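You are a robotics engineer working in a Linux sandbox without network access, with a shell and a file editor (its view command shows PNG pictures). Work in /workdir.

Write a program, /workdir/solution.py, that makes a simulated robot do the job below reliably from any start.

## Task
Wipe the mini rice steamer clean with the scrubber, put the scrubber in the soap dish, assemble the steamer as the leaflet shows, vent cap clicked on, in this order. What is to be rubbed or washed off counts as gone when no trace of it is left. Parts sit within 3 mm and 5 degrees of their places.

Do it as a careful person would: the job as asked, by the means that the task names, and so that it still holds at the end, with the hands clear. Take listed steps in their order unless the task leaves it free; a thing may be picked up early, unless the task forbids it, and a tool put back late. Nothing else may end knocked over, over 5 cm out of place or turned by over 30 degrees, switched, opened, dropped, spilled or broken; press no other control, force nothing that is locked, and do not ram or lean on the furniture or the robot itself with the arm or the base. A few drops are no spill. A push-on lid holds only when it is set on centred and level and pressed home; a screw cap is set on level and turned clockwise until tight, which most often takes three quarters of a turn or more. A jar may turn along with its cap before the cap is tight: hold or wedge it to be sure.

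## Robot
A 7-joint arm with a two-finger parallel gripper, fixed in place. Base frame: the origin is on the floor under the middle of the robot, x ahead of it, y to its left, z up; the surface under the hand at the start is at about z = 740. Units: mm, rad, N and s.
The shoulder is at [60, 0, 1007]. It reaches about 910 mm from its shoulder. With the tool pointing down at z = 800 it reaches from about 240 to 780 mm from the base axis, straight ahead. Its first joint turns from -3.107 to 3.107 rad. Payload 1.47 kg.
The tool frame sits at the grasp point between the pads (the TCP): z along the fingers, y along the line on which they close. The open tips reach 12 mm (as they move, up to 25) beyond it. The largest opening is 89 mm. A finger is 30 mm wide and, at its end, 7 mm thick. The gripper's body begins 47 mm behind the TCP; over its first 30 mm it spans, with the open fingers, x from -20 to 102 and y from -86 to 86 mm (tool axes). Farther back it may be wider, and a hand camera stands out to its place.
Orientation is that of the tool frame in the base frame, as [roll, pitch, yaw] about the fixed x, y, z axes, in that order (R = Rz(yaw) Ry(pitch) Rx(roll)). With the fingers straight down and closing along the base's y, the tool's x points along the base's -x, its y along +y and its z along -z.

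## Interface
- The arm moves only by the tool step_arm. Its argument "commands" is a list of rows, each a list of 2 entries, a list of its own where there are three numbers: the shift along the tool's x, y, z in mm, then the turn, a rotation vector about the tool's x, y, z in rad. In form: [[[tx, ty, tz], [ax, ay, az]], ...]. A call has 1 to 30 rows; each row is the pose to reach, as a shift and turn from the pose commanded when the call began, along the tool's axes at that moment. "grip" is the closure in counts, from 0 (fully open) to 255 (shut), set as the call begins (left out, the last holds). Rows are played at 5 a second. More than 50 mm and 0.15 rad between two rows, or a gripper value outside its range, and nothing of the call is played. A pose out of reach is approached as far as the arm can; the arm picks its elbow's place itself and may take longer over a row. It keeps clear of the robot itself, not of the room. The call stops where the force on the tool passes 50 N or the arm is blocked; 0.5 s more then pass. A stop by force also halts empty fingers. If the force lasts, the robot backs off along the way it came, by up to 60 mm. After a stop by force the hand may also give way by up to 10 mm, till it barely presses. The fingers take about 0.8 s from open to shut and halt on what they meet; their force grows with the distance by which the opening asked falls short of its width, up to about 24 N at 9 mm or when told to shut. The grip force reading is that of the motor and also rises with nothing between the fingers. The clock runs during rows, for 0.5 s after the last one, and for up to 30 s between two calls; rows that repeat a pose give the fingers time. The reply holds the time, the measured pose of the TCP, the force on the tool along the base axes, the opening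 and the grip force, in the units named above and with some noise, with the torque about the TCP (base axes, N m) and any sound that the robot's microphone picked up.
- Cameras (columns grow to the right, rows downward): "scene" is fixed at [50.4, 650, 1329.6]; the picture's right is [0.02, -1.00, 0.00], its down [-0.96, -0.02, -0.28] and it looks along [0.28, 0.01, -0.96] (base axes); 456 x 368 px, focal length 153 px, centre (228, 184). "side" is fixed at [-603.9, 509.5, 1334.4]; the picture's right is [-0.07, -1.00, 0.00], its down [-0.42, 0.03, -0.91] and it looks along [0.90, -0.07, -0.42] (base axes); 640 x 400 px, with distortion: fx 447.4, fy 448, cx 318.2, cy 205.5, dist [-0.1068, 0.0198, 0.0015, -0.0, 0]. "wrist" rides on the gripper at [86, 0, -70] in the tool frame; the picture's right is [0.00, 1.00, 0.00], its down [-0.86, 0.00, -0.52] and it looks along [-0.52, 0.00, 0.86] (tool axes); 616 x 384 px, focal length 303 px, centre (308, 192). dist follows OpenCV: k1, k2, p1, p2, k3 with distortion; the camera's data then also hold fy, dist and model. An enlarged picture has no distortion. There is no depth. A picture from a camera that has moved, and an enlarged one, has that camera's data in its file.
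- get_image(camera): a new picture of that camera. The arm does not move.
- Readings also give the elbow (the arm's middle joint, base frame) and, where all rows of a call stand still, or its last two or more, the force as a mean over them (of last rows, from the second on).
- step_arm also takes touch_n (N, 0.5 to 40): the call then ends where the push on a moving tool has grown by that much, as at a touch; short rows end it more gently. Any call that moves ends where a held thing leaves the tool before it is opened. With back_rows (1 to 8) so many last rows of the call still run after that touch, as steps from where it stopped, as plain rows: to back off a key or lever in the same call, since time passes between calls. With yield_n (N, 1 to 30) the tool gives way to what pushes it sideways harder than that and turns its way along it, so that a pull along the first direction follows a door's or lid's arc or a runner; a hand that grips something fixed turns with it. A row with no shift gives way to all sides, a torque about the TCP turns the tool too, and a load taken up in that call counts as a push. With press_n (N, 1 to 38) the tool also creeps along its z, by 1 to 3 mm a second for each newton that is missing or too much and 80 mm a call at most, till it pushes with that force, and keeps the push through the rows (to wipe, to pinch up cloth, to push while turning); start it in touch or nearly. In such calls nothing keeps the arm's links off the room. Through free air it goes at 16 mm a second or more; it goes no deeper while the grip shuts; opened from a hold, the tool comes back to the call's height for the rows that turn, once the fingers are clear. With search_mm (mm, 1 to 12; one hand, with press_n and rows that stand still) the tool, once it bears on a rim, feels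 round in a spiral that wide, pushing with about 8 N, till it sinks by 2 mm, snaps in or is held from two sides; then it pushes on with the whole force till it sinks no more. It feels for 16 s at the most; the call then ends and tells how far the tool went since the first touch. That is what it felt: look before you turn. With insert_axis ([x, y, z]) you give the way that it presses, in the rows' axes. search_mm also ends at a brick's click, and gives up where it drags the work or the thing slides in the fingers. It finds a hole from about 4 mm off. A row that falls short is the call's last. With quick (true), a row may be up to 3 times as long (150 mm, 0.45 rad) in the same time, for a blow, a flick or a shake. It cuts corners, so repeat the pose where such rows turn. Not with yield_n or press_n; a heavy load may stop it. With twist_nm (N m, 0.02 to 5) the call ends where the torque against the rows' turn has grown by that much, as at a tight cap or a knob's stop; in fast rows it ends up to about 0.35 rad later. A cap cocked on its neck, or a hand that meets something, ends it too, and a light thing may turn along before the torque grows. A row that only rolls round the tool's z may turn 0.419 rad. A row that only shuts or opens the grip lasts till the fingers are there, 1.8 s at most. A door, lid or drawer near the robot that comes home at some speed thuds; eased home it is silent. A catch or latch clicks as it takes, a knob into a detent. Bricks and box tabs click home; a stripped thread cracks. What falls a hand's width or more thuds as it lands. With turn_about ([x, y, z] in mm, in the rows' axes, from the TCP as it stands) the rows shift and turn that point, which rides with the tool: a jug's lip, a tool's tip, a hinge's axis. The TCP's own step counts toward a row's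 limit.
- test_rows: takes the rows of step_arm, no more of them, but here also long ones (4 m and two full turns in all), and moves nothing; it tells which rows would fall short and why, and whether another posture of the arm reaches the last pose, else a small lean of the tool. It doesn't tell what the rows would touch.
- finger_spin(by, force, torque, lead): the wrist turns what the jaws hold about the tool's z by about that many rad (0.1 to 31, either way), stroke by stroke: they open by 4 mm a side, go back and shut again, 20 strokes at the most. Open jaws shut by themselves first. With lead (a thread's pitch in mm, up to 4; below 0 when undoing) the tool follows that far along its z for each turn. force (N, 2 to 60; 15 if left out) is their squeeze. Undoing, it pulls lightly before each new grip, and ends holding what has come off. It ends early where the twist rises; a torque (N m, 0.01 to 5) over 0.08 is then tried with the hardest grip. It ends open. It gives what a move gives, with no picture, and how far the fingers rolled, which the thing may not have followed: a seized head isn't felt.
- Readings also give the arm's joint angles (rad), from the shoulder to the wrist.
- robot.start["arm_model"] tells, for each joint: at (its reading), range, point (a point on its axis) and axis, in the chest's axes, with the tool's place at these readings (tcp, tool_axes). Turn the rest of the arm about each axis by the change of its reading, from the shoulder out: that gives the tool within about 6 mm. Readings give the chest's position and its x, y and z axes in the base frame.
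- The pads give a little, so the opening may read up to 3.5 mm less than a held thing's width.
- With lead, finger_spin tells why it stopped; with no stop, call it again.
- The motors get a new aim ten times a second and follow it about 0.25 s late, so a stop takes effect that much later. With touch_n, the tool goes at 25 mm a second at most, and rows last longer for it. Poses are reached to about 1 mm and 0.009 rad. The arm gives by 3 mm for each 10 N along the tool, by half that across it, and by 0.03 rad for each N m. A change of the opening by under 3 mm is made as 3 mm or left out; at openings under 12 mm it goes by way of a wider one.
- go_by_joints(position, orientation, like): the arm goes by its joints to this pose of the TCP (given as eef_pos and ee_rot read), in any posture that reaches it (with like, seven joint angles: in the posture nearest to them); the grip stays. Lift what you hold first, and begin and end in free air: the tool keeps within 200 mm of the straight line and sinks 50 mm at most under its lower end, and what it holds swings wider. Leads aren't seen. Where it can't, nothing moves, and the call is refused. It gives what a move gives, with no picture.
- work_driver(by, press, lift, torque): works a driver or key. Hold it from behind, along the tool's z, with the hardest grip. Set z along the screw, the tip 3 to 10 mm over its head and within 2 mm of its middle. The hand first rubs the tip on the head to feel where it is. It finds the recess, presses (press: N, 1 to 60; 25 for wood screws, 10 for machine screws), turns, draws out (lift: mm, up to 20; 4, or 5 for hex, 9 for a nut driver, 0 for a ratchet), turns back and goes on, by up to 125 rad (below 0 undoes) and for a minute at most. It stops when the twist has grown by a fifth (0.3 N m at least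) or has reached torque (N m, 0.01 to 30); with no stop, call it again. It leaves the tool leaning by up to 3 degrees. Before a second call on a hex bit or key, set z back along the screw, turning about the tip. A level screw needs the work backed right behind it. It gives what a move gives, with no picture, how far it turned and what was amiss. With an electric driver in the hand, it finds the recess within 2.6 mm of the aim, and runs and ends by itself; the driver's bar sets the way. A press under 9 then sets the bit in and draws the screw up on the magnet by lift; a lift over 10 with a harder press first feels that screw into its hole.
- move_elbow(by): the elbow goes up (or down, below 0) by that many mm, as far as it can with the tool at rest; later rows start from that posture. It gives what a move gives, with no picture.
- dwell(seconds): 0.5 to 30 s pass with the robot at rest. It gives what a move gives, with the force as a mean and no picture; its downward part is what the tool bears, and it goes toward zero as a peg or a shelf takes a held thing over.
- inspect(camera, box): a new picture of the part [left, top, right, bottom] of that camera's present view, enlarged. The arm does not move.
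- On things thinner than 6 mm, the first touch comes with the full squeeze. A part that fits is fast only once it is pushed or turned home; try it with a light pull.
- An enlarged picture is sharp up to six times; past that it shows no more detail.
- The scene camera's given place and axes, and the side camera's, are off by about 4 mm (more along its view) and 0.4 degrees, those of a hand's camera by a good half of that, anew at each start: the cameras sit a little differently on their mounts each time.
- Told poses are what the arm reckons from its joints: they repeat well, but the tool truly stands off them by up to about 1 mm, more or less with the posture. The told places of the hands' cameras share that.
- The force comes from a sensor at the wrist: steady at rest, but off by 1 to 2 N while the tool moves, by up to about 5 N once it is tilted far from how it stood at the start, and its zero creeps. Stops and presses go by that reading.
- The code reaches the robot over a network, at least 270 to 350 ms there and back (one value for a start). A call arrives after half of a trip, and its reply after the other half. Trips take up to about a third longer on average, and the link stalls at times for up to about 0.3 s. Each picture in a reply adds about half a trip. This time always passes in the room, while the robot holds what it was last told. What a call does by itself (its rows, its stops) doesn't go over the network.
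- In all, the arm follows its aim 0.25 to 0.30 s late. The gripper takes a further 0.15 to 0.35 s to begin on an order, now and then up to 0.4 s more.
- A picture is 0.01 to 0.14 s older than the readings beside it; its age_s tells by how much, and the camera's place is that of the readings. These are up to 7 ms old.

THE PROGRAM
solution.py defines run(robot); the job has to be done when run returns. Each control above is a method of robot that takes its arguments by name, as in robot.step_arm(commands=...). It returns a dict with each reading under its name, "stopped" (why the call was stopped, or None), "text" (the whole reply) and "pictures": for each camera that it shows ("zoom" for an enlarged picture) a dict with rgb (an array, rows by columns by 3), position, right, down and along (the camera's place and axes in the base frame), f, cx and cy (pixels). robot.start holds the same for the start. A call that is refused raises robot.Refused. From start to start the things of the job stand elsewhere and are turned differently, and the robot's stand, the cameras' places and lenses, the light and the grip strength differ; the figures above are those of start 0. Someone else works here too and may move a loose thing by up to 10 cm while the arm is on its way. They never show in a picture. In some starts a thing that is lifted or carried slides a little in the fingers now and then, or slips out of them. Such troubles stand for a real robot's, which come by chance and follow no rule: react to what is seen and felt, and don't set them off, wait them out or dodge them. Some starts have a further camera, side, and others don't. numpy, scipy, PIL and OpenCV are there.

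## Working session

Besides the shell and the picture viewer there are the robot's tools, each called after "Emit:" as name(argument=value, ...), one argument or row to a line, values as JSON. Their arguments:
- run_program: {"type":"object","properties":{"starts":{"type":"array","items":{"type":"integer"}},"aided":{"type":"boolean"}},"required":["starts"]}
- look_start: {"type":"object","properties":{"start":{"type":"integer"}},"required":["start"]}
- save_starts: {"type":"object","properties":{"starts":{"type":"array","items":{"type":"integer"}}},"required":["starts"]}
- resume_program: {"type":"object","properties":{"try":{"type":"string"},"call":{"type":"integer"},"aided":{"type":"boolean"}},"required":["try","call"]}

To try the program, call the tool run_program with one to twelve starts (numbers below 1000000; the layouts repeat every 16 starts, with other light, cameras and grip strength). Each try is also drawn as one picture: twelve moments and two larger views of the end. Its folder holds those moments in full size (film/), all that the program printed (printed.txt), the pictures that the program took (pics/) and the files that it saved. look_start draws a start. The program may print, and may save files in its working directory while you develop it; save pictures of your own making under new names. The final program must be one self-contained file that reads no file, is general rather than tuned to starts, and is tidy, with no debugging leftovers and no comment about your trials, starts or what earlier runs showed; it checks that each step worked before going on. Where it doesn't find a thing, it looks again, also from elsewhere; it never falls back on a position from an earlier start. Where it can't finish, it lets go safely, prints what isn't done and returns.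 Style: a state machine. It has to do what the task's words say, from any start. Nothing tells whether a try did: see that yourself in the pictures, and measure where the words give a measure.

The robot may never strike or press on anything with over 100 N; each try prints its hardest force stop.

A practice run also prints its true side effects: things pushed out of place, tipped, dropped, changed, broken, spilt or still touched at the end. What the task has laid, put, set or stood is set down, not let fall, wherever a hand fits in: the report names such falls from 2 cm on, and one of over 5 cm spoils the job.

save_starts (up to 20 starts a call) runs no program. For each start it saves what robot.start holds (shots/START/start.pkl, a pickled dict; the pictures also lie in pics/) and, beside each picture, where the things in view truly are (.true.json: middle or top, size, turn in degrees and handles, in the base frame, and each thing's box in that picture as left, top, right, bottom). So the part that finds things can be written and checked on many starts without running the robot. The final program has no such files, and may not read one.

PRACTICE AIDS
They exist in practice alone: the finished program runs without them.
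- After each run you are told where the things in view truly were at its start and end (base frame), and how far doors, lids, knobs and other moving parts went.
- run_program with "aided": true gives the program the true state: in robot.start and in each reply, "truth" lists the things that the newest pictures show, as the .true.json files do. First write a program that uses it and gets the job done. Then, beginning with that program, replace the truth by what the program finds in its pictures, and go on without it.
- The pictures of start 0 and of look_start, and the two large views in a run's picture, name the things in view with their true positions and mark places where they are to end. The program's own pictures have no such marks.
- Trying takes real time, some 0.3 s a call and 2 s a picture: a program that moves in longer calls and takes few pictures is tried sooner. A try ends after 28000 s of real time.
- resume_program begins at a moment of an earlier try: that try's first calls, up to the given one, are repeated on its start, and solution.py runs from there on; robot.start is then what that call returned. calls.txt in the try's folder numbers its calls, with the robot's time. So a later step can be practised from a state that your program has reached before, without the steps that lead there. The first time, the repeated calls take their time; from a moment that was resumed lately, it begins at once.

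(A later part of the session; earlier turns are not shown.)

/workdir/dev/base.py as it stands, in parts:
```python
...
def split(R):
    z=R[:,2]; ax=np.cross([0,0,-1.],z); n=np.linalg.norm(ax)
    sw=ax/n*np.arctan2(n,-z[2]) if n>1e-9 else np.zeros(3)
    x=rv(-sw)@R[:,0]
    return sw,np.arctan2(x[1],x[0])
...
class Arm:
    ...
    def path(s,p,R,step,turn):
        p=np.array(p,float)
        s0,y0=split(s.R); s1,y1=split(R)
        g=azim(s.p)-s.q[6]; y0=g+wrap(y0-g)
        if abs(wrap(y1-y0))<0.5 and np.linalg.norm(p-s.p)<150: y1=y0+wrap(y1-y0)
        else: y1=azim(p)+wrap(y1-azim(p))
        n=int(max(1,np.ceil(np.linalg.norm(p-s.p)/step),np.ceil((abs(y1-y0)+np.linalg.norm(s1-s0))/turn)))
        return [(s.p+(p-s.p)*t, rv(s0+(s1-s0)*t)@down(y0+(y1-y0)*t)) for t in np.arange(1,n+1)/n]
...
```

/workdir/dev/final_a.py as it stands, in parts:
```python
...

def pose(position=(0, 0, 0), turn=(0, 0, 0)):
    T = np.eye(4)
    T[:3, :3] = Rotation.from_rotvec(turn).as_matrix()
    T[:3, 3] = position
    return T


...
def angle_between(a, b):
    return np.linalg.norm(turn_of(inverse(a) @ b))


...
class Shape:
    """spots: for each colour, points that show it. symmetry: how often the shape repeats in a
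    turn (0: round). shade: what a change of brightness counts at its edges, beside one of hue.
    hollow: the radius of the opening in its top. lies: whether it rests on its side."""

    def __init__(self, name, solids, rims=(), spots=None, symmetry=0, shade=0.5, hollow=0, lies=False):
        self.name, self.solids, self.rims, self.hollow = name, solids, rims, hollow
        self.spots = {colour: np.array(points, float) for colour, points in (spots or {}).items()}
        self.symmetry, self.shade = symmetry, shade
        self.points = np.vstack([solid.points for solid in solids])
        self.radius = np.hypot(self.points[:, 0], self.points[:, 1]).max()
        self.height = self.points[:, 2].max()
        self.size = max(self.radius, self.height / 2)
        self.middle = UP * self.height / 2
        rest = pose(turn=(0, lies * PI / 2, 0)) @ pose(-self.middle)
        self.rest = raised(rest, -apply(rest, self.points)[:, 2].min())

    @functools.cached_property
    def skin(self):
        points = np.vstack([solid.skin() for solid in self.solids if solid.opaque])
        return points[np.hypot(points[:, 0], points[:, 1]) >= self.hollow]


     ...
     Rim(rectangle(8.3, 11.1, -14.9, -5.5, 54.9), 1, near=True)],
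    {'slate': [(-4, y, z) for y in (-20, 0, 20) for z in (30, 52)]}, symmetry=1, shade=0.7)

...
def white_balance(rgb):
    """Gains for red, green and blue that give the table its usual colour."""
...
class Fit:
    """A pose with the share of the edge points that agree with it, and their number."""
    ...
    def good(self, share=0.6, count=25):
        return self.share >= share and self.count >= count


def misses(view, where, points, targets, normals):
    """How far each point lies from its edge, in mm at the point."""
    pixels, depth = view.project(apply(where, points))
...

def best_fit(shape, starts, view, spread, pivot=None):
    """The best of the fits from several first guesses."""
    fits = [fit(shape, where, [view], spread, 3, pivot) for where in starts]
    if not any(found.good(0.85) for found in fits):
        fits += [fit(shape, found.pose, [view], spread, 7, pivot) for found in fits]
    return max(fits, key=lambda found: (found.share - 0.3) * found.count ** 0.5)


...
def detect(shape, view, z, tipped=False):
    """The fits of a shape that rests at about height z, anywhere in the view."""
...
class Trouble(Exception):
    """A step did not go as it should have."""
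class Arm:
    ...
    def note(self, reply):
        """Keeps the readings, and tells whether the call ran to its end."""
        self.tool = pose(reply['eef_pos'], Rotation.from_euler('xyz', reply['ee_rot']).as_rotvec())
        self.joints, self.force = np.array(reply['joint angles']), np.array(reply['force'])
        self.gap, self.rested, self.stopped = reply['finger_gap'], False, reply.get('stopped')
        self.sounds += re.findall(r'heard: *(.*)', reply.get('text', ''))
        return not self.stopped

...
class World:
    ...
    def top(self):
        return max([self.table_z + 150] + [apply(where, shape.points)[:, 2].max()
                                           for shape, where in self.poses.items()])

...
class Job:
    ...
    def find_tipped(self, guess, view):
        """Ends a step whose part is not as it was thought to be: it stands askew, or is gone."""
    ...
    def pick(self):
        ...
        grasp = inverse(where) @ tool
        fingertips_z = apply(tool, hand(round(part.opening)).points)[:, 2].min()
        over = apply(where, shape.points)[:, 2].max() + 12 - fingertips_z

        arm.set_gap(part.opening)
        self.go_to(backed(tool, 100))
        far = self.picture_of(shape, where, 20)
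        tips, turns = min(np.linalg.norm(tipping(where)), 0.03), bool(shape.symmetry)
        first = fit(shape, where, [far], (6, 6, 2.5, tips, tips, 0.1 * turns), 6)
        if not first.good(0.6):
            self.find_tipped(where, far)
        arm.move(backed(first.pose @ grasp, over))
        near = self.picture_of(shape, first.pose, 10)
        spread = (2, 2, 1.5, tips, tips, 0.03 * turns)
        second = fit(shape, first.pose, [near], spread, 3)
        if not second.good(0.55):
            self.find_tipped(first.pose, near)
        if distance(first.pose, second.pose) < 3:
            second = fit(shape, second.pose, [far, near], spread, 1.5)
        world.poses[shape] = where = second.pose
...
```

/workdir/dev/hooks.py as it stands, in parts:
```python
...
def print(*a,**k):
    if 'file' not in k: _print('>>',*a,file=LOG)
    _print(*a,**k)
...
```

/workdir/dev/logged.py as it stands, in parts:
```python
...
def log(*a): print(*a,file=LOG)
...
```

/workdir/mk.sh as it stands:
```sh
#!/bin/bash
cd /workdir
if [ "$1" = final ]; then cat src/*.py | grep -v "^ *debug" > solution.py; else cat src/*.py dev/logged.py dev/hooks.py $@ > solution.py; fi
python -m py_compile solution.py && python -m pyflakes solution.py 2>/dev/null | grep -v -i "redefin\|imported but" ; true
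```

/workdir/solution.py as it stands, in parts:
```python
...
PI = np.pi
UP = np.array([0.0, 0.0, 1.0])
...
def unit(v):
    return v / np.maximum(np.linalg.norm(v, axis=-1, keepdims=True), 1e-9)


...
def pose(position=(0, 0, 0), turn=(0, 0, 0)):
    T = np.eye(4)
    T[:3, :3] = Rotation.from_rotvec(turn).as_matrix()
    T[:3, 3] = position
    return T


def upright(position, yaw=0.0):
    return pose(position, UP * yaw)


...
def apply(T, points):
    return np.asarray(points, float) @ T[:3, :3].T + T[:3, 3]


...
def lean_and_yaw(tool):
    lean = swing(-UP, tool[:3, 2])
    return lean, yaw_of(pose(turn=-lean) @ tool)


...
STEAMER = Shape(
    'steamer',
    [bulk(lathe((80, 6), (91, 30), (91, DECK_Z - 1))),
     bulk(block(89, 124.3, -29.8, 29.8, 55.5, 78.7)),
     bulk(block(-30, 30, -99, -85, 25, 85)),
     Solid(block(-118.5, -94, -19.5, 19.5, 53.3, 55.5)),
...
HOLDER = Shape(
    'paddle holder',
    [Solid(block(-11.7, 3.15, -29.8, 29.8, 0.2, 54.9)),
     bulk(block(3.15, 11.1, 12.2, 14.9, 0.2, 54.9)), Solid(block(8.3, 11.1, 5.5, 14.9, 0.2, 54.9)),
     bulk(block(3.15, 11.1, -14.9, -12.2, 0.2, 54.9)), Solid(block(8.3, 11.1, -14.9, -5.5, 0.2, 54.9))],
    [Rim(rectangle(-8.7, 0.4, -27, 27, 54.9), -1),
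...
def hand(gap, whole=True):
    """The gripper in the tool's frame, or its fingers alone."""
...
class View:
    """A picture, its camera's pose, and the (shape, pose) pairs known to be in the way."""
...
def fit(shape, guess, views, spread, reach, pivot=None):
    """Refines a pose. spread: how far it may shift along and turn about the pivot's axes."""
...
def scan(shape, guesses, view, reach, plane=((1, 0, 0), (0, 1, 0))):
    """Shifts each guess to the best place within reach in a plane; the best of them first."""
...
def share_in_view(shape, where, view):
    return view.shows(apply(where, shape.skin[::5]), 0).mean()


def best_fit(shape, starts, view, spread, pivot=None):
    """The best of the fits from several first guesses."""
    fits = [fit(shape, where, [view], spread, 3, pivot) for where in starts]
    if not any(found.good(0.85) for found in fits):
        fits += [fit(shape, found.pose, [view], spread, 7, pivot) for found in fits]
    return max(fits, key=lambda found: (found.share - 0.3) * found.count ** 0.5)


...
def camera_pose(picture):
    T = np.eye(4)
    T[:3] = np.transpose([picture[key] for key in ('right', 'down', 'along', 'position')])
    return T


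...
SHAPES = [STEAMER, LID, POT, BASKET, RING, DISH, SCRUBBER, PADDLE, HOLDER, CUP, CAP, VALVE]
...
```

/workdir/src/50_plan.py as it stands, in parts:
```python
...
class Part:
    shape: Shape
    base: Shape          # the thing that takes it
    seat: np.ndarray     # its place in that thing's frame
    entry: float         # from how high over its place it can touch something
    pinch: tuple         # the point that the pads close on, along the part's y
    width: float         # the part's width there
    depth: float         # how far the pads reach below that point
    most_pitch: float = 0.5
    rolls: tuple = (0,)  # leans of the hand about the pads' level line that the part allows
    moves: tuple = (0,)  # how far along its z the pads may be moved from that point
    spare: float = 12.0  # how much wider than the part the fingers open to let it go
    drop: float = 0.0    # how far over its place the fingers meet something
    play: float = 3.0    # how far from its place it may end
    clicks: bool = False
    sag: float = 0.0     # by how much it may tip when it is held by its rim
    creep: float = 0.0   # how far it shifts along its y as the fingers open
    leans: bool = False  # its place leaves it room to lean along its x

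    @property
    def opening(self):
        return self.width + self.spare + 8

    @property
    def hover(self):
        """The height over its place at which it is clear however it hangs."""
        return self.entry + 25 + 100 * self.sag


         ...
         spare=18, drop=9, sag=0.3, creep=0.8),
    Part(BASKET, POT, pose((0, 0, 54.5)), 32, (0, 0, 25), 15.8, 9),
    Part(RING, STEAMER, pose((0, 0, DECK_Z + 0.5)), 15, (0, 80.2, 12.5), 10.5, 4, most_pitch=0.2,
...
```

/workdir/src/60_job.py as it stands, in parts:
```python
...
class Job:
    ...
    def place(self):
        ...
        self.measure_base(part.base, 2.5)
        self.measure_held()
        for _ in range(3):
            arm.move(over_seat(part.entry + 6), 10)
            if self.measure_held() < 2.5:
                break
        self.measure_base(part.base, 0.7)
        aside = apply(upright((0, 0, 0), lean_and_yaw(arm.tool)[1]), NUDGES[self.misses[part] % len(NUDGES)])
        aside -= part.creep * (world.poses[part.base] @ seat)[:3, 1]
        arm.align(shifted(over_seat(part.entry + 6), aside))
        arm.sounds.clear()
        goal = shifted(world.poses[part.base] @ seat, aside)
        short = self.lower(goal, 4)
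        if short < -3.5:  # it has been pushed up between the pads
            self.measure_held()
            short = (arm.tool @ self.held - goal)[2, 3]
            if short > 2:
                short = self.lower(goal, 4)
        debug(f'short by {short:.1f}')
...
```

View /workdir/v/a.png

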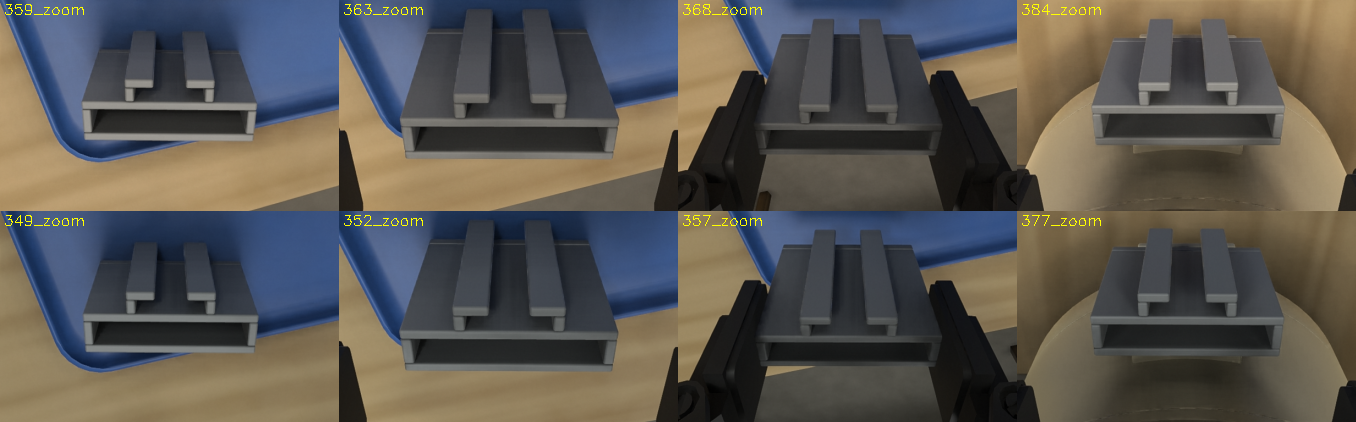

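```bash
cd /workdir && cat > dev/flip.py <<'EOF'
import sys,glob,pickle,json,os
sys.path.insert(0,'/workdir')
from solution import *
import solution as S
FL=pose((-8.55,0,0),UP*PI)
def load(f):
    d=pickle.load(open(f,'rb')); by={s.name:s for s in SHAPES}
    v=object.__new__(View); v.rgb=cv2.imdecode(d['rgb'],1).astype(np.float32); v.focal=d['f']; v.centre=d['c']; v.camera=d['cam']
    v.screens=[(hand(round(d['gap']),False) if n=='hand' else by[n],w) for n,w in d['screens']]
    return d,v
sc=lambda f:(f.share-.3)*f.count**.5
for r in sorted(glob.glob('runs/03[78]_*')):
    out=[]
    for kind in ('pick','check'):
        f=sorted(glob.glob(r+'/ov/*_%s_holder.pkl'%kind))
        f=f[-3] if kind=='pick' else f[-1]
        d,v=load(f)
        a=fit(HOLDER,d['pose'],[v],(3,3,2,0,0,.05),3); b=fit(HOLDER,a.pose@FL,[v],(3,3,2,0,0,.05),3)
        facing=unit(v.camera[:3,3]-a.pose[:3,3])@a.pose[:3,0]
        out.append('%s %+.2f  %.2f/%d %.1f | %.2f/%d %.1f'%(kind,facing,a.share,a.count,sc(a),b.share,b.count,sc(b)))
    print(r[5:],'   '.join(out))
EOF
OMP_NUM_THREADS=1 python dev/flip.py
```

```text
037_start57 pick -0.37  1.00/297 12.0 | 0.59/400 5.9   check -0.44  1.00/267 11.4 | 0.59/387 5.6
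037_start58 pick -0.36  1.00/297 12.0 | 0.59/400 5.9   check -0.43  0.99/268 11.3 | 0.58/389 5.6
037_start59 pick -0.37  1.00/295 12.0 | 0.59/400 5.9   check -0.44  1.00/267 11.4 | 0.59/387 5.6
037_start60 pick -0.38  1.00/295 12.0 | 0.59/400 5.9   check -0.44  1.00/268 11.4 | 0.59/388 5.7
037_start61 pick -0.37  0.99/300 12.0 | 0.59/402 5.9   check -0.43  1.00/268 11.4 | 0.58/389 5.4
037_start62 pick -0.36  1.00/297 12.1 | 0.59/400 5.9   check -0.42  1.00/268 11.4 | 0.59/387 5.6
037_start63 pick -0.38  1.00/295 12.0 | 0.59/400 5.9   check -0.45  0.99/267 11.2 | 0.58/389 5.5
037_start64 pick -0.37  1.00/296 12.0 | 0.59/400 5.9   check -0.43  1.00/267 11.4 | 0.59/387 5.6
037_start65 pick -0.37  1.00/296 12.0 | 0.59/400 5.9   check -0.43  1.00/269 11.4 | 0.59/388 5.6
037_start66 pick -0.37  1.00/297 12.0 | 0.59/399 5.9   check -0.43  1.00/267 11.4 | 0.58/387 5.6
037_start67 pick -0.37  1.00/297 12.0 | 0.59/399 5.9   check -0.44  1.00/267 11.4 | 0.59/387 5.8
037_start68 pick -0.37  1.00/296 12.0 | 0.59/400 5.9   check -0.44  1.00/267 11.4 | 0.58/387 5.6
038_start69 pick -0.36  1.00/297 12.1 | 0.59/399 5.9   check -0.42  0.99/267 11.3 | 0.59/388 5.6
038_start70 pick -0.37  1.00/297 12.1 | 0.59/400 5.9   check -0.44  1.00/266 11.4 | 0.58/387 5.6
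038_start71 pick -0.37  1.00/296 12.0 | 0.59/400 5.9   check -0.44  1.00/267 11.4 | 0.59/387 5.6
038_start72 pick -0.37  1.00/297 12.0 | 0.59/399 5.9   check -0.43  1.00/267 11.4 | 0.59/387 5.6
038_start73 pick -0.36  1.00/296 12.0 | 0.59/400 5.9   check -0.43  0.99/267 11.3 | 0.59/387 5.6
038_start74 pick -0.37  1.00/296 12.0 | 0.59/400 5.9   check -0.44  0.99/269 11.4 | 0.59/389 5.6
038_start75 pick -0.37  1.00/296 12.0 | 0.59/400 5.9   check -0.44  0.99/267 11.2 | 0.58/389 5.5
038_start76 pick -0.37  1.00/296 12.0 | 0.59/401 5.9   check -0.43  0.99/271 11.3 | 0.59/389 5.7
038_start77 pick -0.37  1.00/296 12.0 | 0.59/400 5.9   check -0.43  1.00/268 11.4 | 0.59/388 5.6
038_start78 pick -0.37  1.00/297 12.0 | 0.59/399 5.9   check -0.44  0.99/268 11.3 | 0.58/389 5.6
038_start79 pick -0.36  1.00/297 12.1 | 0.59/400 5.9   check -0.42  1.00/268 11.4 | 0.58/387 5.6
038_start80 pick -0.37  0.99/297 11.9 | 0.59/400 5.9   check -0.43  0.98/267 11.1 | 0.58/389 5.4
```

```bash
cd /workdir && cat > dev/flip2.py <<'EOF'
import sys,glob,pickle,json,os
sys.path.insert(0,'/workdir')
from solution import *
FL=pose((-8.55,0,0),UP*PI)
def load(f):
    j=json.load(open(f+'.json')); j['rgb']=cv2.imread(f+'.png')[...,::-1].copy()
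    return View(j,camera_pose(j))
sc=lambda f:(f.share-.3)*f.count**.5
for r,n,p,y in [(4001,'359_zoom',(289,461,744),-20),(4001,'363_zoom',(289,461,744),-20),(4001,'384_zoom',(469,183,796),90),(65543,'349_zoom',(365,389,744),-17),(65543,'352_zoom',(365,389,744),-17),(65543,'377_zoom',(507,132,796),93)]:
    v=load('runs/041_start%d/pics/%s'%(r,n)); T=upright(p,np.radians(y))
    a=best_fit(HOLDER,scan(HOLDER,[T],v,10),v,(4,4,3,0,0,.05)); b=fit(HOLDER,a.pose@FL,[v],(3,3,2,0,0,.05),3)
    c=fit(HOLDER,b.pose@FL,[v],(6,6,2.5,0,0,.1),6)
    print(r,n,'true %.2f/%d %.1f | flipped %.2f/%d %.1f | back %.2f/%d'%(a.share,a.count,sc(a),b.share,b.count,sc(b),c.share,c.count))
for r,p,y in [(4001,(289,461,744),-20),(65543,(365,389,744),-17)]:
  for f in sorted(glob.glob('runs/041_start%d/pics/0[0-3]*_wrist.png'%r)):
    v=load(f[:-4]); T=upright(p,np.radians(y))
    if share_in_view(HOLDER,T,v)<.85: continue
    a=best_fit(HOLDER,scan(HOLDER,[T],v,10),v,(8,8,2.5,0,0,.15)); b=best_fit(HOLDER,[a.pose@FL],v,(8,8,2.5,0,0,.15))
    print(r,f[-13:],'true %.2f/%d %.1f | flipped %.2f/%d %.1f'%(a.share,a.count,sc(a),b.share,b.count,sc(b)),'facing %.2f'%(unit(v.camera[:3,3]-a.pose[:3,3])@a.pose[:3,0]))
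EOF
OMP_NUM_THREADS=1 python dev/flip2.py
```

```text
4001 359_zoom true 1.00/400 13.9 | flipped 0.83/296 9.1 | back 1.00/400
4001 363_zoom true 1.00/402 14.0 | flipped 0.81/289 8.7 | back 1.00/402
4001 384_zoom true 1.00/401 14.0 | flipped 0.81/292 8.7 | back 1.00/401
65543 349_zoom true 0.99/400 13.9 | flipped 0.81/296 8.8 | back 0.99/400
65543 352_zoom true 0.99/400 13.9 | flipped 0.82/286 8.8 | back 0.99/400
65543 377_zoom true 1.00/402 14.0 | flipped 0.81/291 8.8 | back 1.00/402
4001 000_wrist.png true 0.87/335 10.4 | flipped 0.59/331 5.3 facing 0.04
4001 014_wrist.png true 0.24/326 -1.1 | flipped 0.31/209 0.1 facing 0.56
4001 032_wrist.png true 0.99/403 13.9 | flipped 0.84/309 9.5 facing 0.33
65543 000_wrist.png true 0.99/317 12.2 | flipped 0.58/345 5.2 facing -0.04
65543 014_wrist.png true 0.30/402 -0.0 | flipped 0.38/298 1.3 facing 0.42
65543 031_wrist.png true 0.99/405 13.8 | flipped 0.81/307 9.0 facing 0.35
```

```bash
cd /workdir && cp solution.py dev/final_a.py && python - <<'EOF'
def sub(p,a,b):
    s=open(p).read(); assert s.count(a)==1,(p,a); open(p,'w').write(s.replace(a,b))
p='src/20_shapes.py'
sub(p,'''    hollow: the radius of the opening in its top. lies: whether it rests on its side."""

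    def __init__(self, name, solids, rims=(), spots=None, symmetry=0, shade=0.5, hollow=0, lies=False):
''','''    hollow: the radius of the opening in its top. lies: whether it rests on its side.
    lookalike: another pose, in its own frame, in which most of its edges are the same."""

    def __init__(self, name, solids, rims=(), spots=None, symmetry=0, shade=0.5, hollow=0, lies=False,
                 lookalike=None):
''')
sub(p,"self.symmetry, self.shade = symmetry, shade\n","self.symmetry, self.shade, self.lookalike = symmetry, shade, lookalike\n")
sub(p,"for z in (30, 52)]}, symmetry=1, shade=0.7)","for z in (30, 52)]}, symmetry=1, shade=0.7,\n    lookalike=upright((-8.55, 0, 0), PI))")
p='src/30_vision.py'
sub(p,'''        return self.share >= share and self.count >= count
''','''        return self.share >= share and self.count >= count

    def score(self):
        return (self.share - 0.3) * self.count ** 0.5
''')
sub(p,'''def best_fit(shape, starts, view, spread, pivot=None):
''','''def right_way_round(shape, found, view, spread, pivot=None):
    """The fit, or that of the shape's lookalike pose if it explains the picture better."""
    if shape.lookalike is None:
        return found
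    return max(found, fit(shape, found.pose @ shape.lookalike, [view], spread, 3, pivot), key=Fit.score)


def best_fit(shape, starts, view, spread, pivot=None):
''')
sub(p,"    return max(fits, key=lambda found: (found.share - 0.3) * found.count ** 0.5)\n","    return right_way_round(shape, max(fits, key=Fit.score), view, spread, pivot)\n")
p='src/60_job.py'
sub(p,'''        first = fit(shape, where, [far], (6, 6, 2.5, tips, tips, 0.1 * turns), 6)
        if not first.good(0.6):
            self.find_tipped(where, far)
''','''        spread = (6, 6, 2.5, tips, tips, 0.1 * turns)
        first = right_way_round(shape, fit(shape, where, [far], spread, 6), far, spread)
        if not first.good(0.6):
            self.find_tipped(where, far)
        if angle_between(where, first.pose) > PI / 2:
            world.poses[shape] = first.pose
            raise Trouble('it stands the other way round')
''')
EOF
./mk.sh final; awk 'length>110' solution.py
cat > dev/flip3.py <<'EOF'
import sys,glob,pickle,json,os,importlib.util
def mod(f):
    sp=importlib.util.spec_from_file_location(f[:-3].replace('/','_'),f); m=importlib.util.module_from_spec(sp); sys.modules[sp.name]=m; sp.loader.exec_module(m); return m
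A,B=mod('dev/final_a.py'),mod('solution.py')
import numpy as np,cv2
H={1:(289,461,-20),2:(319,392,-15),3:(45,570,32),4:(7,583,26),5:(260,285,-14),6:(275,345,-17),7:(365,389,-17),8:(-51,604,22),9:(19,578,28),10:(-51,573,30),11:(-51,573,30),12:(20,565,29),13:(55,467,30),14:(0,639,26),15:(55,467,30),0:(23,644,30)}
for r in sys.argv[1:]:
    s=int(r.split('start')[-1]); x,y,yaw=H[s%16]; T=A.upright((x,y,744),np.radians(yaw))
    for f in sorted(glob.glob(r+'/pics/0[0-5]*_wrist.png'))[1:]:
        j=json.load(open(f[:-3]+'json')); j['rgb']=cv2.imread(f)[...,::-1].copy()
        if j['along'][2]>-.93 or j['position'][2]<1120: continue
        g=A.white_balance(j['rgb']); v=A.View(j,A.camera_pose(j),g)
        if A.share_in_view(A.HOLDER,T,v)<.85: continue
        o=[]
        for M in A,B:
            fs=M.detect(M.HOLDER,M.View(j,M.camera_pose(j),g),741)
            if not fs: o.append('none'); continue
            b=max(fs,key=lambda f:f.share); e=np.degrees(A.angle_between(b.pose,T)); d=np.linalg.norm((b.pose-T)[:2,3])
            o.append('%.2f d%.0f a%.0f%s'%(b.share,d,e,' BAD' if e>20 or d>7 else ''))
        if o!=['none','none']: print(s,f[-13:-10],' -> '.join(o),flush=True)
EOF
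export OMP_NUM_THREADS=1; (python dev/flip3.py runs/041_* runs/037_* > v/f1.txt &  python dev/flip3.py runs/039_* runs/038_* > v/f2.txt; wait); cat v/f1.txt v/f2.txt | wc -l; cat v/f1.txt v/f2.txt | grep -E "BAD|none"
```

```text
49
96 034 none -> 0.74 d4 a3
64 034 0.84 d9 a179 BAD -> 1.00 d1 a0
65 035 0.71 d11 a0 BAD -> 0.71 d11 a0 BAD
```

```bash
cd /workdir && cat dev/r1.py; grep -n "== pick paddle holder\|== choose drip\|== check paddle holder" runs/038_start70/log.txt runs/038_start72/log.txt; ls runs/038_start70/st | sort -n | tr '\n' ' '
```

```text
RESUME='/workdir/runs/034_start44/st/279.pkl'
PATCH=lambda J: J.arm.note(J.robot.start)
_hc=Arm.has_clicked
Arm.has_clicked=lambda s: _hc(s) and sys._getframe(1).f_code.co_name=='pick'
STOP_AFTER=lambda J,name: name=='check' and J.part.shape is CUP
runs/038_start70/log.txt:455:== choose drip cup call 318
runs/038_start70/log.txt:456:== pick paddle holder call 318
runs/038_start70/log.txt:498:== check paddle holder call 349
runs/038_start72/log.txt:481:== choose drip cup call 334
runs/038_start72/log.txt:482:== pick paddle holder call 334
runs/038_start72/log.txt:523:== check paddle holder call 364
0.pkl 35.pkl 48.pkl 63.pkl 79.pkl 84.pkl 98.pkl 101.pkl 117.pkl 131.pkl 134.pkl 149.pkl 160.pkl 163.pkl 178.pkl 190.pkl 193.pkl 207.pkl 218.pkl 221.pkl 236.pkl 249.pkl 252.pkl 266.pkl 279.pkl 285.pkl 302.pkl 315.pkl 318.pkl 336.pkl 349.pkl 352.pkl 369.pkl 376.pkl 393.pkl 410.pkl 419.pkl 422.pkl 
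```

```bash
cd /workdir && cat > dev/r2.py <<'EOF'
RESUME='/workdir/runs/038_start70/st/318.pkl'
def PATCH(J):
    J.arm.note(J.robot.start); J.world.poses[HOLDER]=J.world.poses[HOLDER]@HOLDER.lookalike
EOF
./mk.sh dev/r2.py
```

```text
(no output)
```

Emit:
resume_program(
  try="038_start70",
  call=318,
  aided=true,
)

```text
start 70: the program ran to its end; ended at 828 s after 109 calls; force stops 0; side effects: none; picture: runs/042_start70/film.png
truly, at the start (base frame, mm): scrubber middle [546.0, 150.0, 809.0], turned 88.0 degrees; mini rice steamer middle [472.0, -35.0, 812.0], turned -87.0 degrees; wand dish top [280.0, -13.0, 744.0], turned -15.0 degrees; mini steamer pot middle [315.0, 207.0, 787.0], turned 88.0 degrees; steam basket middle [330.0, -398.0, 761.0], turned 85.0 degrees; sealing ring middle [519.0, -319.0, 752.0], turned 85.0 degrees; mini steamer lid middle [489.0, 296.0, 776.0], turned 26.0 degrees; steam valve middle [354.0, 345.0, 754.0], turned 88.0 degrees; drip cup middle [322.0, -233.0, 768.0], turned 52.0 degrees; paddle holder middle [275.0, 345.0, 771.0], turned -17.0 degrees; mini rice paddle middle [507.0, -459.0, 750.0], turned 33.0 degrees; vent cap middle [383.0, -283.0, 757.0], turned 85.0 degrees
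truly, at the end (base frame, mm): scrubber middle [280.0, -13.0, 809.0], turned 134.0 degrees; mini rice steamer middle [472.0, -35.0, 812.0], turned -87.0 degrees; wand dish top [280.0, -13.0, 744.0], turned -15.0 degrees; mini steamer pot middle [470.0, -31.0, 829.0], turned 0.0 degrees; steam basket middle [472.0, -31.0, 858.0], turned 147.0 degrees; sealing ring middle [471.0, -32.0, 870.0], turned 118.0 degrees; mini steamer lid middle [478.0, -32.0, 903.0], turned -87.0 degrees; steam valve middle [514.0, -30.0, 911.0], turned 44.0 degrees; drip cup middle [477.0, -140.0, 824.0], turned 93.0 degrees; paddle holder middle [466.0, 75.0, 823.0], turned -87.0 degrees; mini rice paddle middle [467.0, 78.0, 880.0], turned -87.0 degrees; vent cap middle [513.0, -30.0, 915.0], turned 118.0 degrees; dish tray middle [413.0, 258.0, 746.0], turned -92.0 degrees; soap dish middle [280.0, -13.0, 747.0], turned -15.0 degrees; leaflet middle [779.0, -21.0, 873.0], turned -79.0 degrees
pick (paddle holder): it stands the other way round
The steamer is clean and assembled.
```

```bash
cd /workdir && cat > dev/r3.py <<'EOF'
RESUME='/workdir/runs/038_start70/st/318.pkl'
_LK=HOLDER.lookalike
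def PATCH(J):
    J.arm.note(J.robot.start); J.world.poses[HOLDER]=J.world.poses[HOLDER]@HOLDER.lookalike; HOLDER.lookalike=None
_lg=Job.let_go
def _lg2(s):
    _lg(s); HOLDER.lookalike=_LK
Job.let_go=_lg2
EOF
./mk.sh dev/r3.py
```

```text
(no output)
```

Emit:
resume_program(
  try="038_start70",
  call=318,
  aided=true,
)

```text
start 70: the program ran to its end; ended at 916 s after 150 calls; force stops 0; side effects: none; picture: runs/043_start70/film.png
truly, at the start (base frame, mm): scrubber middle [546.0, 150.0, 809.0], turned 88.0 degrees; mini rice steamer middle [472.0, -35.0, 812.0], turned -87.0 degrees; wand dish top [280.0, -13.0, 744.0], turned -15.0 degrees; mini steamer pot middle [315.0, 207.0, 787.0], turned 88.0 degrees; steam basket middle [330.0, -398.0, 761.0], turned 85.0 degrees; sealing ring middle [519.0, -319.0, 752.0], turned 85.0 degrees; mini steamer lid middle [489.0, 296.0, 776.0], turned 26.0 degrees; steam valve middle [354.0, 345.0, 754.0], turned 88.0 degrees; drip cup middle [322.0, -233.0, 768.0], turned 52.0 degrees; paddle holder middle [275.0, 345.0, 771.0], turned -17.0 degrees; mini rice paddle middle [507.0, -459.0, 750.0], turned 33.0 degrees; vent cap middle [383.0, -283.0, 757.0], turned 85.0 degrees
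truly, at the end (base frame, mm): scrubber middle [280.0, -13.0, 809.0], turned 134.0 degrees; mini rice steamer middle [472.0, -35.0, 812.0], turned -87.0 degrees; wand dish top [280.0, -13.0, 744.0], turned -15.0 degrees; sealing ring middle [471.0, -32.0, 870.0], turned 118.0 degrees; mini steamer lid middle [478.0, -32.0, 903.0], turned -87.0 degrees; paddle holder middle [467.0, 75.0, 823.0], turned -87.0 degrees; mini rice paddle middle [467.0, 79.0, 880.0], turned -87.0 degrees; vent cap middle [513.0, -30.0, 915.0], turned 118.0 degrees; dish tray middle [413.0, 258.0, 746.0], turned -92.0 degrees; soap dish middle [280.0, -13.0, 747.0], turned -15.0 degrees; leaflet middle [779.0, -21.0, 873.0], turned -79.0 degrees
check (paddle holder): it does not sit right
The steamer is clean and assembled.
```

```bash
cd /workdir && ./mk.sh final && cat > dev/off.py <<'EOF'
import sys,glob,pickle,re
sys.path.insert(0,'/workdir')
from solution import *
np.set_printoptions(precision=1,suppress=True,linewidth=200)
R={}
for r in sys.argv[1:]:
    L=open(r+'/log.txt').read()
    def truth(n):
        m=re.findall(r'FIT \d+_\w+_%s .* T \[([-\d.]+), ([-\d.]+), [\d.]+\] y([-\d.]+)'%n,L)[-1]; return np.array([float(m[0]),float(m[1]),0]),np.radians(float(m[2]))
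    c,y=truth('steamer'); axis=c-apply(upright((0,0,0),y),(2.7,.5,0))
    o=[]
    for n in 'pot','basket','ring':
        d=pickle.load(open(sorted(glob.glob(r+'/ov/*_check_%s.pkl'%n))[-1],'rb'))
        F=upright((0,0,0),lean_and_yaw(d['tool'])[1])[:3,:3]
        if n=='pot': ax_seen=d['guess'][:3,3]
        side=np.sign((F.T@(d['tool']-d['pose'])[:3,3])[1]) if n!='basket' else 1
        S=np.array([1,side,0])
        seen=F.T@(d['pose'][:3,3]-d['guess'][:3,3])*S; t=F.T@(truth(n)[0]-axis)*S; sa=F.T@(d['pose'][:3,3]-ax_seen)*S
        R.setdefault(n,[]).append(np.r_[seen[:2],sa[:2],t[:2]])
        o.append('%s s%+d seen %s true %s %.1f'%(n,side,seen[:2],t[:2],np.linalg.norm(t)))
    print(r[5:],' | '.join(o[:2]))
for n,a in R.items(): a=np.array(a); print(n,'mean',a.mean(0),'sd',a.std(0),'max seen-axis %.1f'%np.hypot(a[:,2],a[:,3]).max())
EOF
python dev/off.py runs/037_* runs/038_*
```

```text
037_start57 pot s+1 seen [0.4 1.2] true [-0.2  0.8] 0.9 | basket s+1 seen [ 0.5 -0.2] true [-0.2  0.8] 0.9
037_start58 pot s+1 seen [0.6 1.6] true [-0.4  2.4] 2.4 | basket s+1 seen [-0.2  0.4] true [-0.2  2.7] 2.7
037_start59 pot s+1 seen [-0.   1.8] true [-0.8  1.6] 1.8 | basket s+1 seen [-0.1  0.6] true [0.6 2.2] 2.3
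037_start60 pot s+1 seen [-0.2  1.3] true [-0.1  0.9] 0.9 | basket s+1 seen [ 0.1 -0.1] true [-0.1  0.9] 0.9
037_start61 pot s+1 seen [-0.2 -0. ] true [-0.6 -0.7] 0.9 | basket s+1 seen [-0.4  0.3] true [-1.4 -0.2] 1.4
037_start62 pot s+1 seen [-0.4  2. ] true [-0.2  0.8] 0.9 | basket s+1 seen [-0.1  0.1] true [0.4 2.2] 2.3
037_start63 pot s+1 seen [-0.9  0.8] true [-0.8  0.2] 0.8 | basket s+1 seen [-0.1  0.3] true [-0.8  0.2] 0.8
037_start64 pot s+1 seen [-0. -0.] true [-0.7  0.3] 0.7 | basket s+1 seen [-0.1 -0.1] true [0.1 0.9] 0.9
037_start65 pot s+1 seen [-0.2 -0.7] true [-0.5 -0.7] 0.9 | basket s+1 seen [0.2 0.1] true [-0.7 -0.5] 0.9
037_start66 pot s+1 seen [-0.2 -0.3] true [-0.9  0.2] 0.9 | basket s+1 seen [0.1 0.1] true [0.2 0.2] 0.3
037_start67 pot s+1 seen [-0.1  1.6] true [-0.2  2.2] 2.3 | basket s+1 seen [0.5 0.1] true [1.2 2.3] 2.6
037_start68 pot s+1 seen [0.3 1.3] true [-0.3  0.8] 0.9 | basket s+1 seen [-0.4 -0.1] true [-0.3  0.8] 0.9
038_start69 pot s+1 seen [0.8 1.5] true [0.4 1.3] 1.3 | basket s+1 seen [-0.3  0.4] true [-0.3  2.3] 2.3
038_start70 pot s+1 seen [-0.4  0.9] true [-0.3  1.3] 1.4 | basket s+1 seen [0.4 0.5] true [-0.3  1.3] 1.4
038_start71 pot s+1 seen [-0.2  0. ] true [-1.3  0.4] 1.4 | basket s+1 seen [-0.   0.2] true [-0.3  0.3] 0.5
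038_start72 pot s+1 seen [ 0.1 -0.2] true [0.4 0.1] 0.4 | basket s+1 seen [ 1.  -0.2] true [1.2 0.6] 1.3
038_start73 pot s+1 seen [-1.   0.5] true [-0.9  1.6] 1.8 | basket s+1 seen [0.5 0.2] true [-0.9  1.6] 1.8
038_start74 pot s+1 seen [ 0.1 -0.4] true [-0.6 -0.8] 1.0 | basket s+1 seen [ 0.3 -0.7] true [ 0.5 -0.4] 0.6
038_start75 pot s+1 seen [-0.9  0.7] true [-1.5  0.9] 1.8 | basket s+1 seen [ 0.5 -0.3] true [0.1 0.9] 0.9
038_start76 pot s+1 seen [0.3 0.1] true [0.6 0.1] 0.6 | basket s+1 seen [ 0.2 -0.3] true [1.3 0.8] 1.6
038_start77 pot s+1 seen [-0.7  2.2] true [-1.   2.1] 2.3 | basket s+1 seen [ 0.4 -0.2] true [-0.2  1.5] 1.5
038_start78 pot s+1 seen [-0.5  0.5] true [-0.2 -0.6] 0.6 | basket s+1 seen [1.3 0.7] true [1.4 0.5] 1.5
038_start79 pot s+1 seen [-0.5  1.6] true [-0.8  1.6] 1.8 | basket s+1 seen [ 0.7 -0. ] true [0.7 1.5] 1.7
038_start80 pot s+1 seen [-0.5  1.4] true [-1.3  1. ] 1.6 | basket s+1 seen [0.9 0.7] true [-0.5  1.7] 1.7
pot mean [-0.2  0.8 -0.2  0.8 -0.5  0.7] sd [0.5 0.8 0.5 0.8 0.5 0.9] max seen-axis 2.3
basket mean [0.3 0.1 0.  0.8 0.1 1. ] sd [0.4 0.3 0.6 1.  0.7 0.9] max seen-axis 2.4
ring mean [ 0.2  0.3 -0.1  0.5 -0.1  0.4] sd [0.5 0.3 0.6 0.4 0.7 0.5] max seen-axis 1.8
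```

```bash
cd /workdir && python - <<'EOF'
def sub(p,a,b):
    s=open(p).read(); assert s.count(a)==1,(p,a); open(p,'w').write(s.replace(a,b))
p='src/50_plan.py'
sub(p,"    leans: bool = False  # its place leaves it room to lean along its x\n",
"    leans: bool = False  # its place leaves it room to lean along its x\n    centre: float = 0.0  # the share of its base's offset from the steamer's axis that it makes up for\n")
sub(p,"(0, 0, 25), 15.8, 9),","(0, 0, 25), 15.8, 9, centre=0.5),")
p='src/60_job.py'
sub(p,"        aside -= part.creep * (world.poses[part.base] @ seat)[:3, 1]\n",
"        aside -= part.creep * (world.poses[part.base] @ seat)[:3, 1]\n        aside[:2] += part.centre * (world.poses[STEAMER] - world.poses[part.base])[:2, 3]\n")
EOF
./mk.sh final; awk 'length>110' solution.py; ./mk.sh
```

```text
(no output)
```

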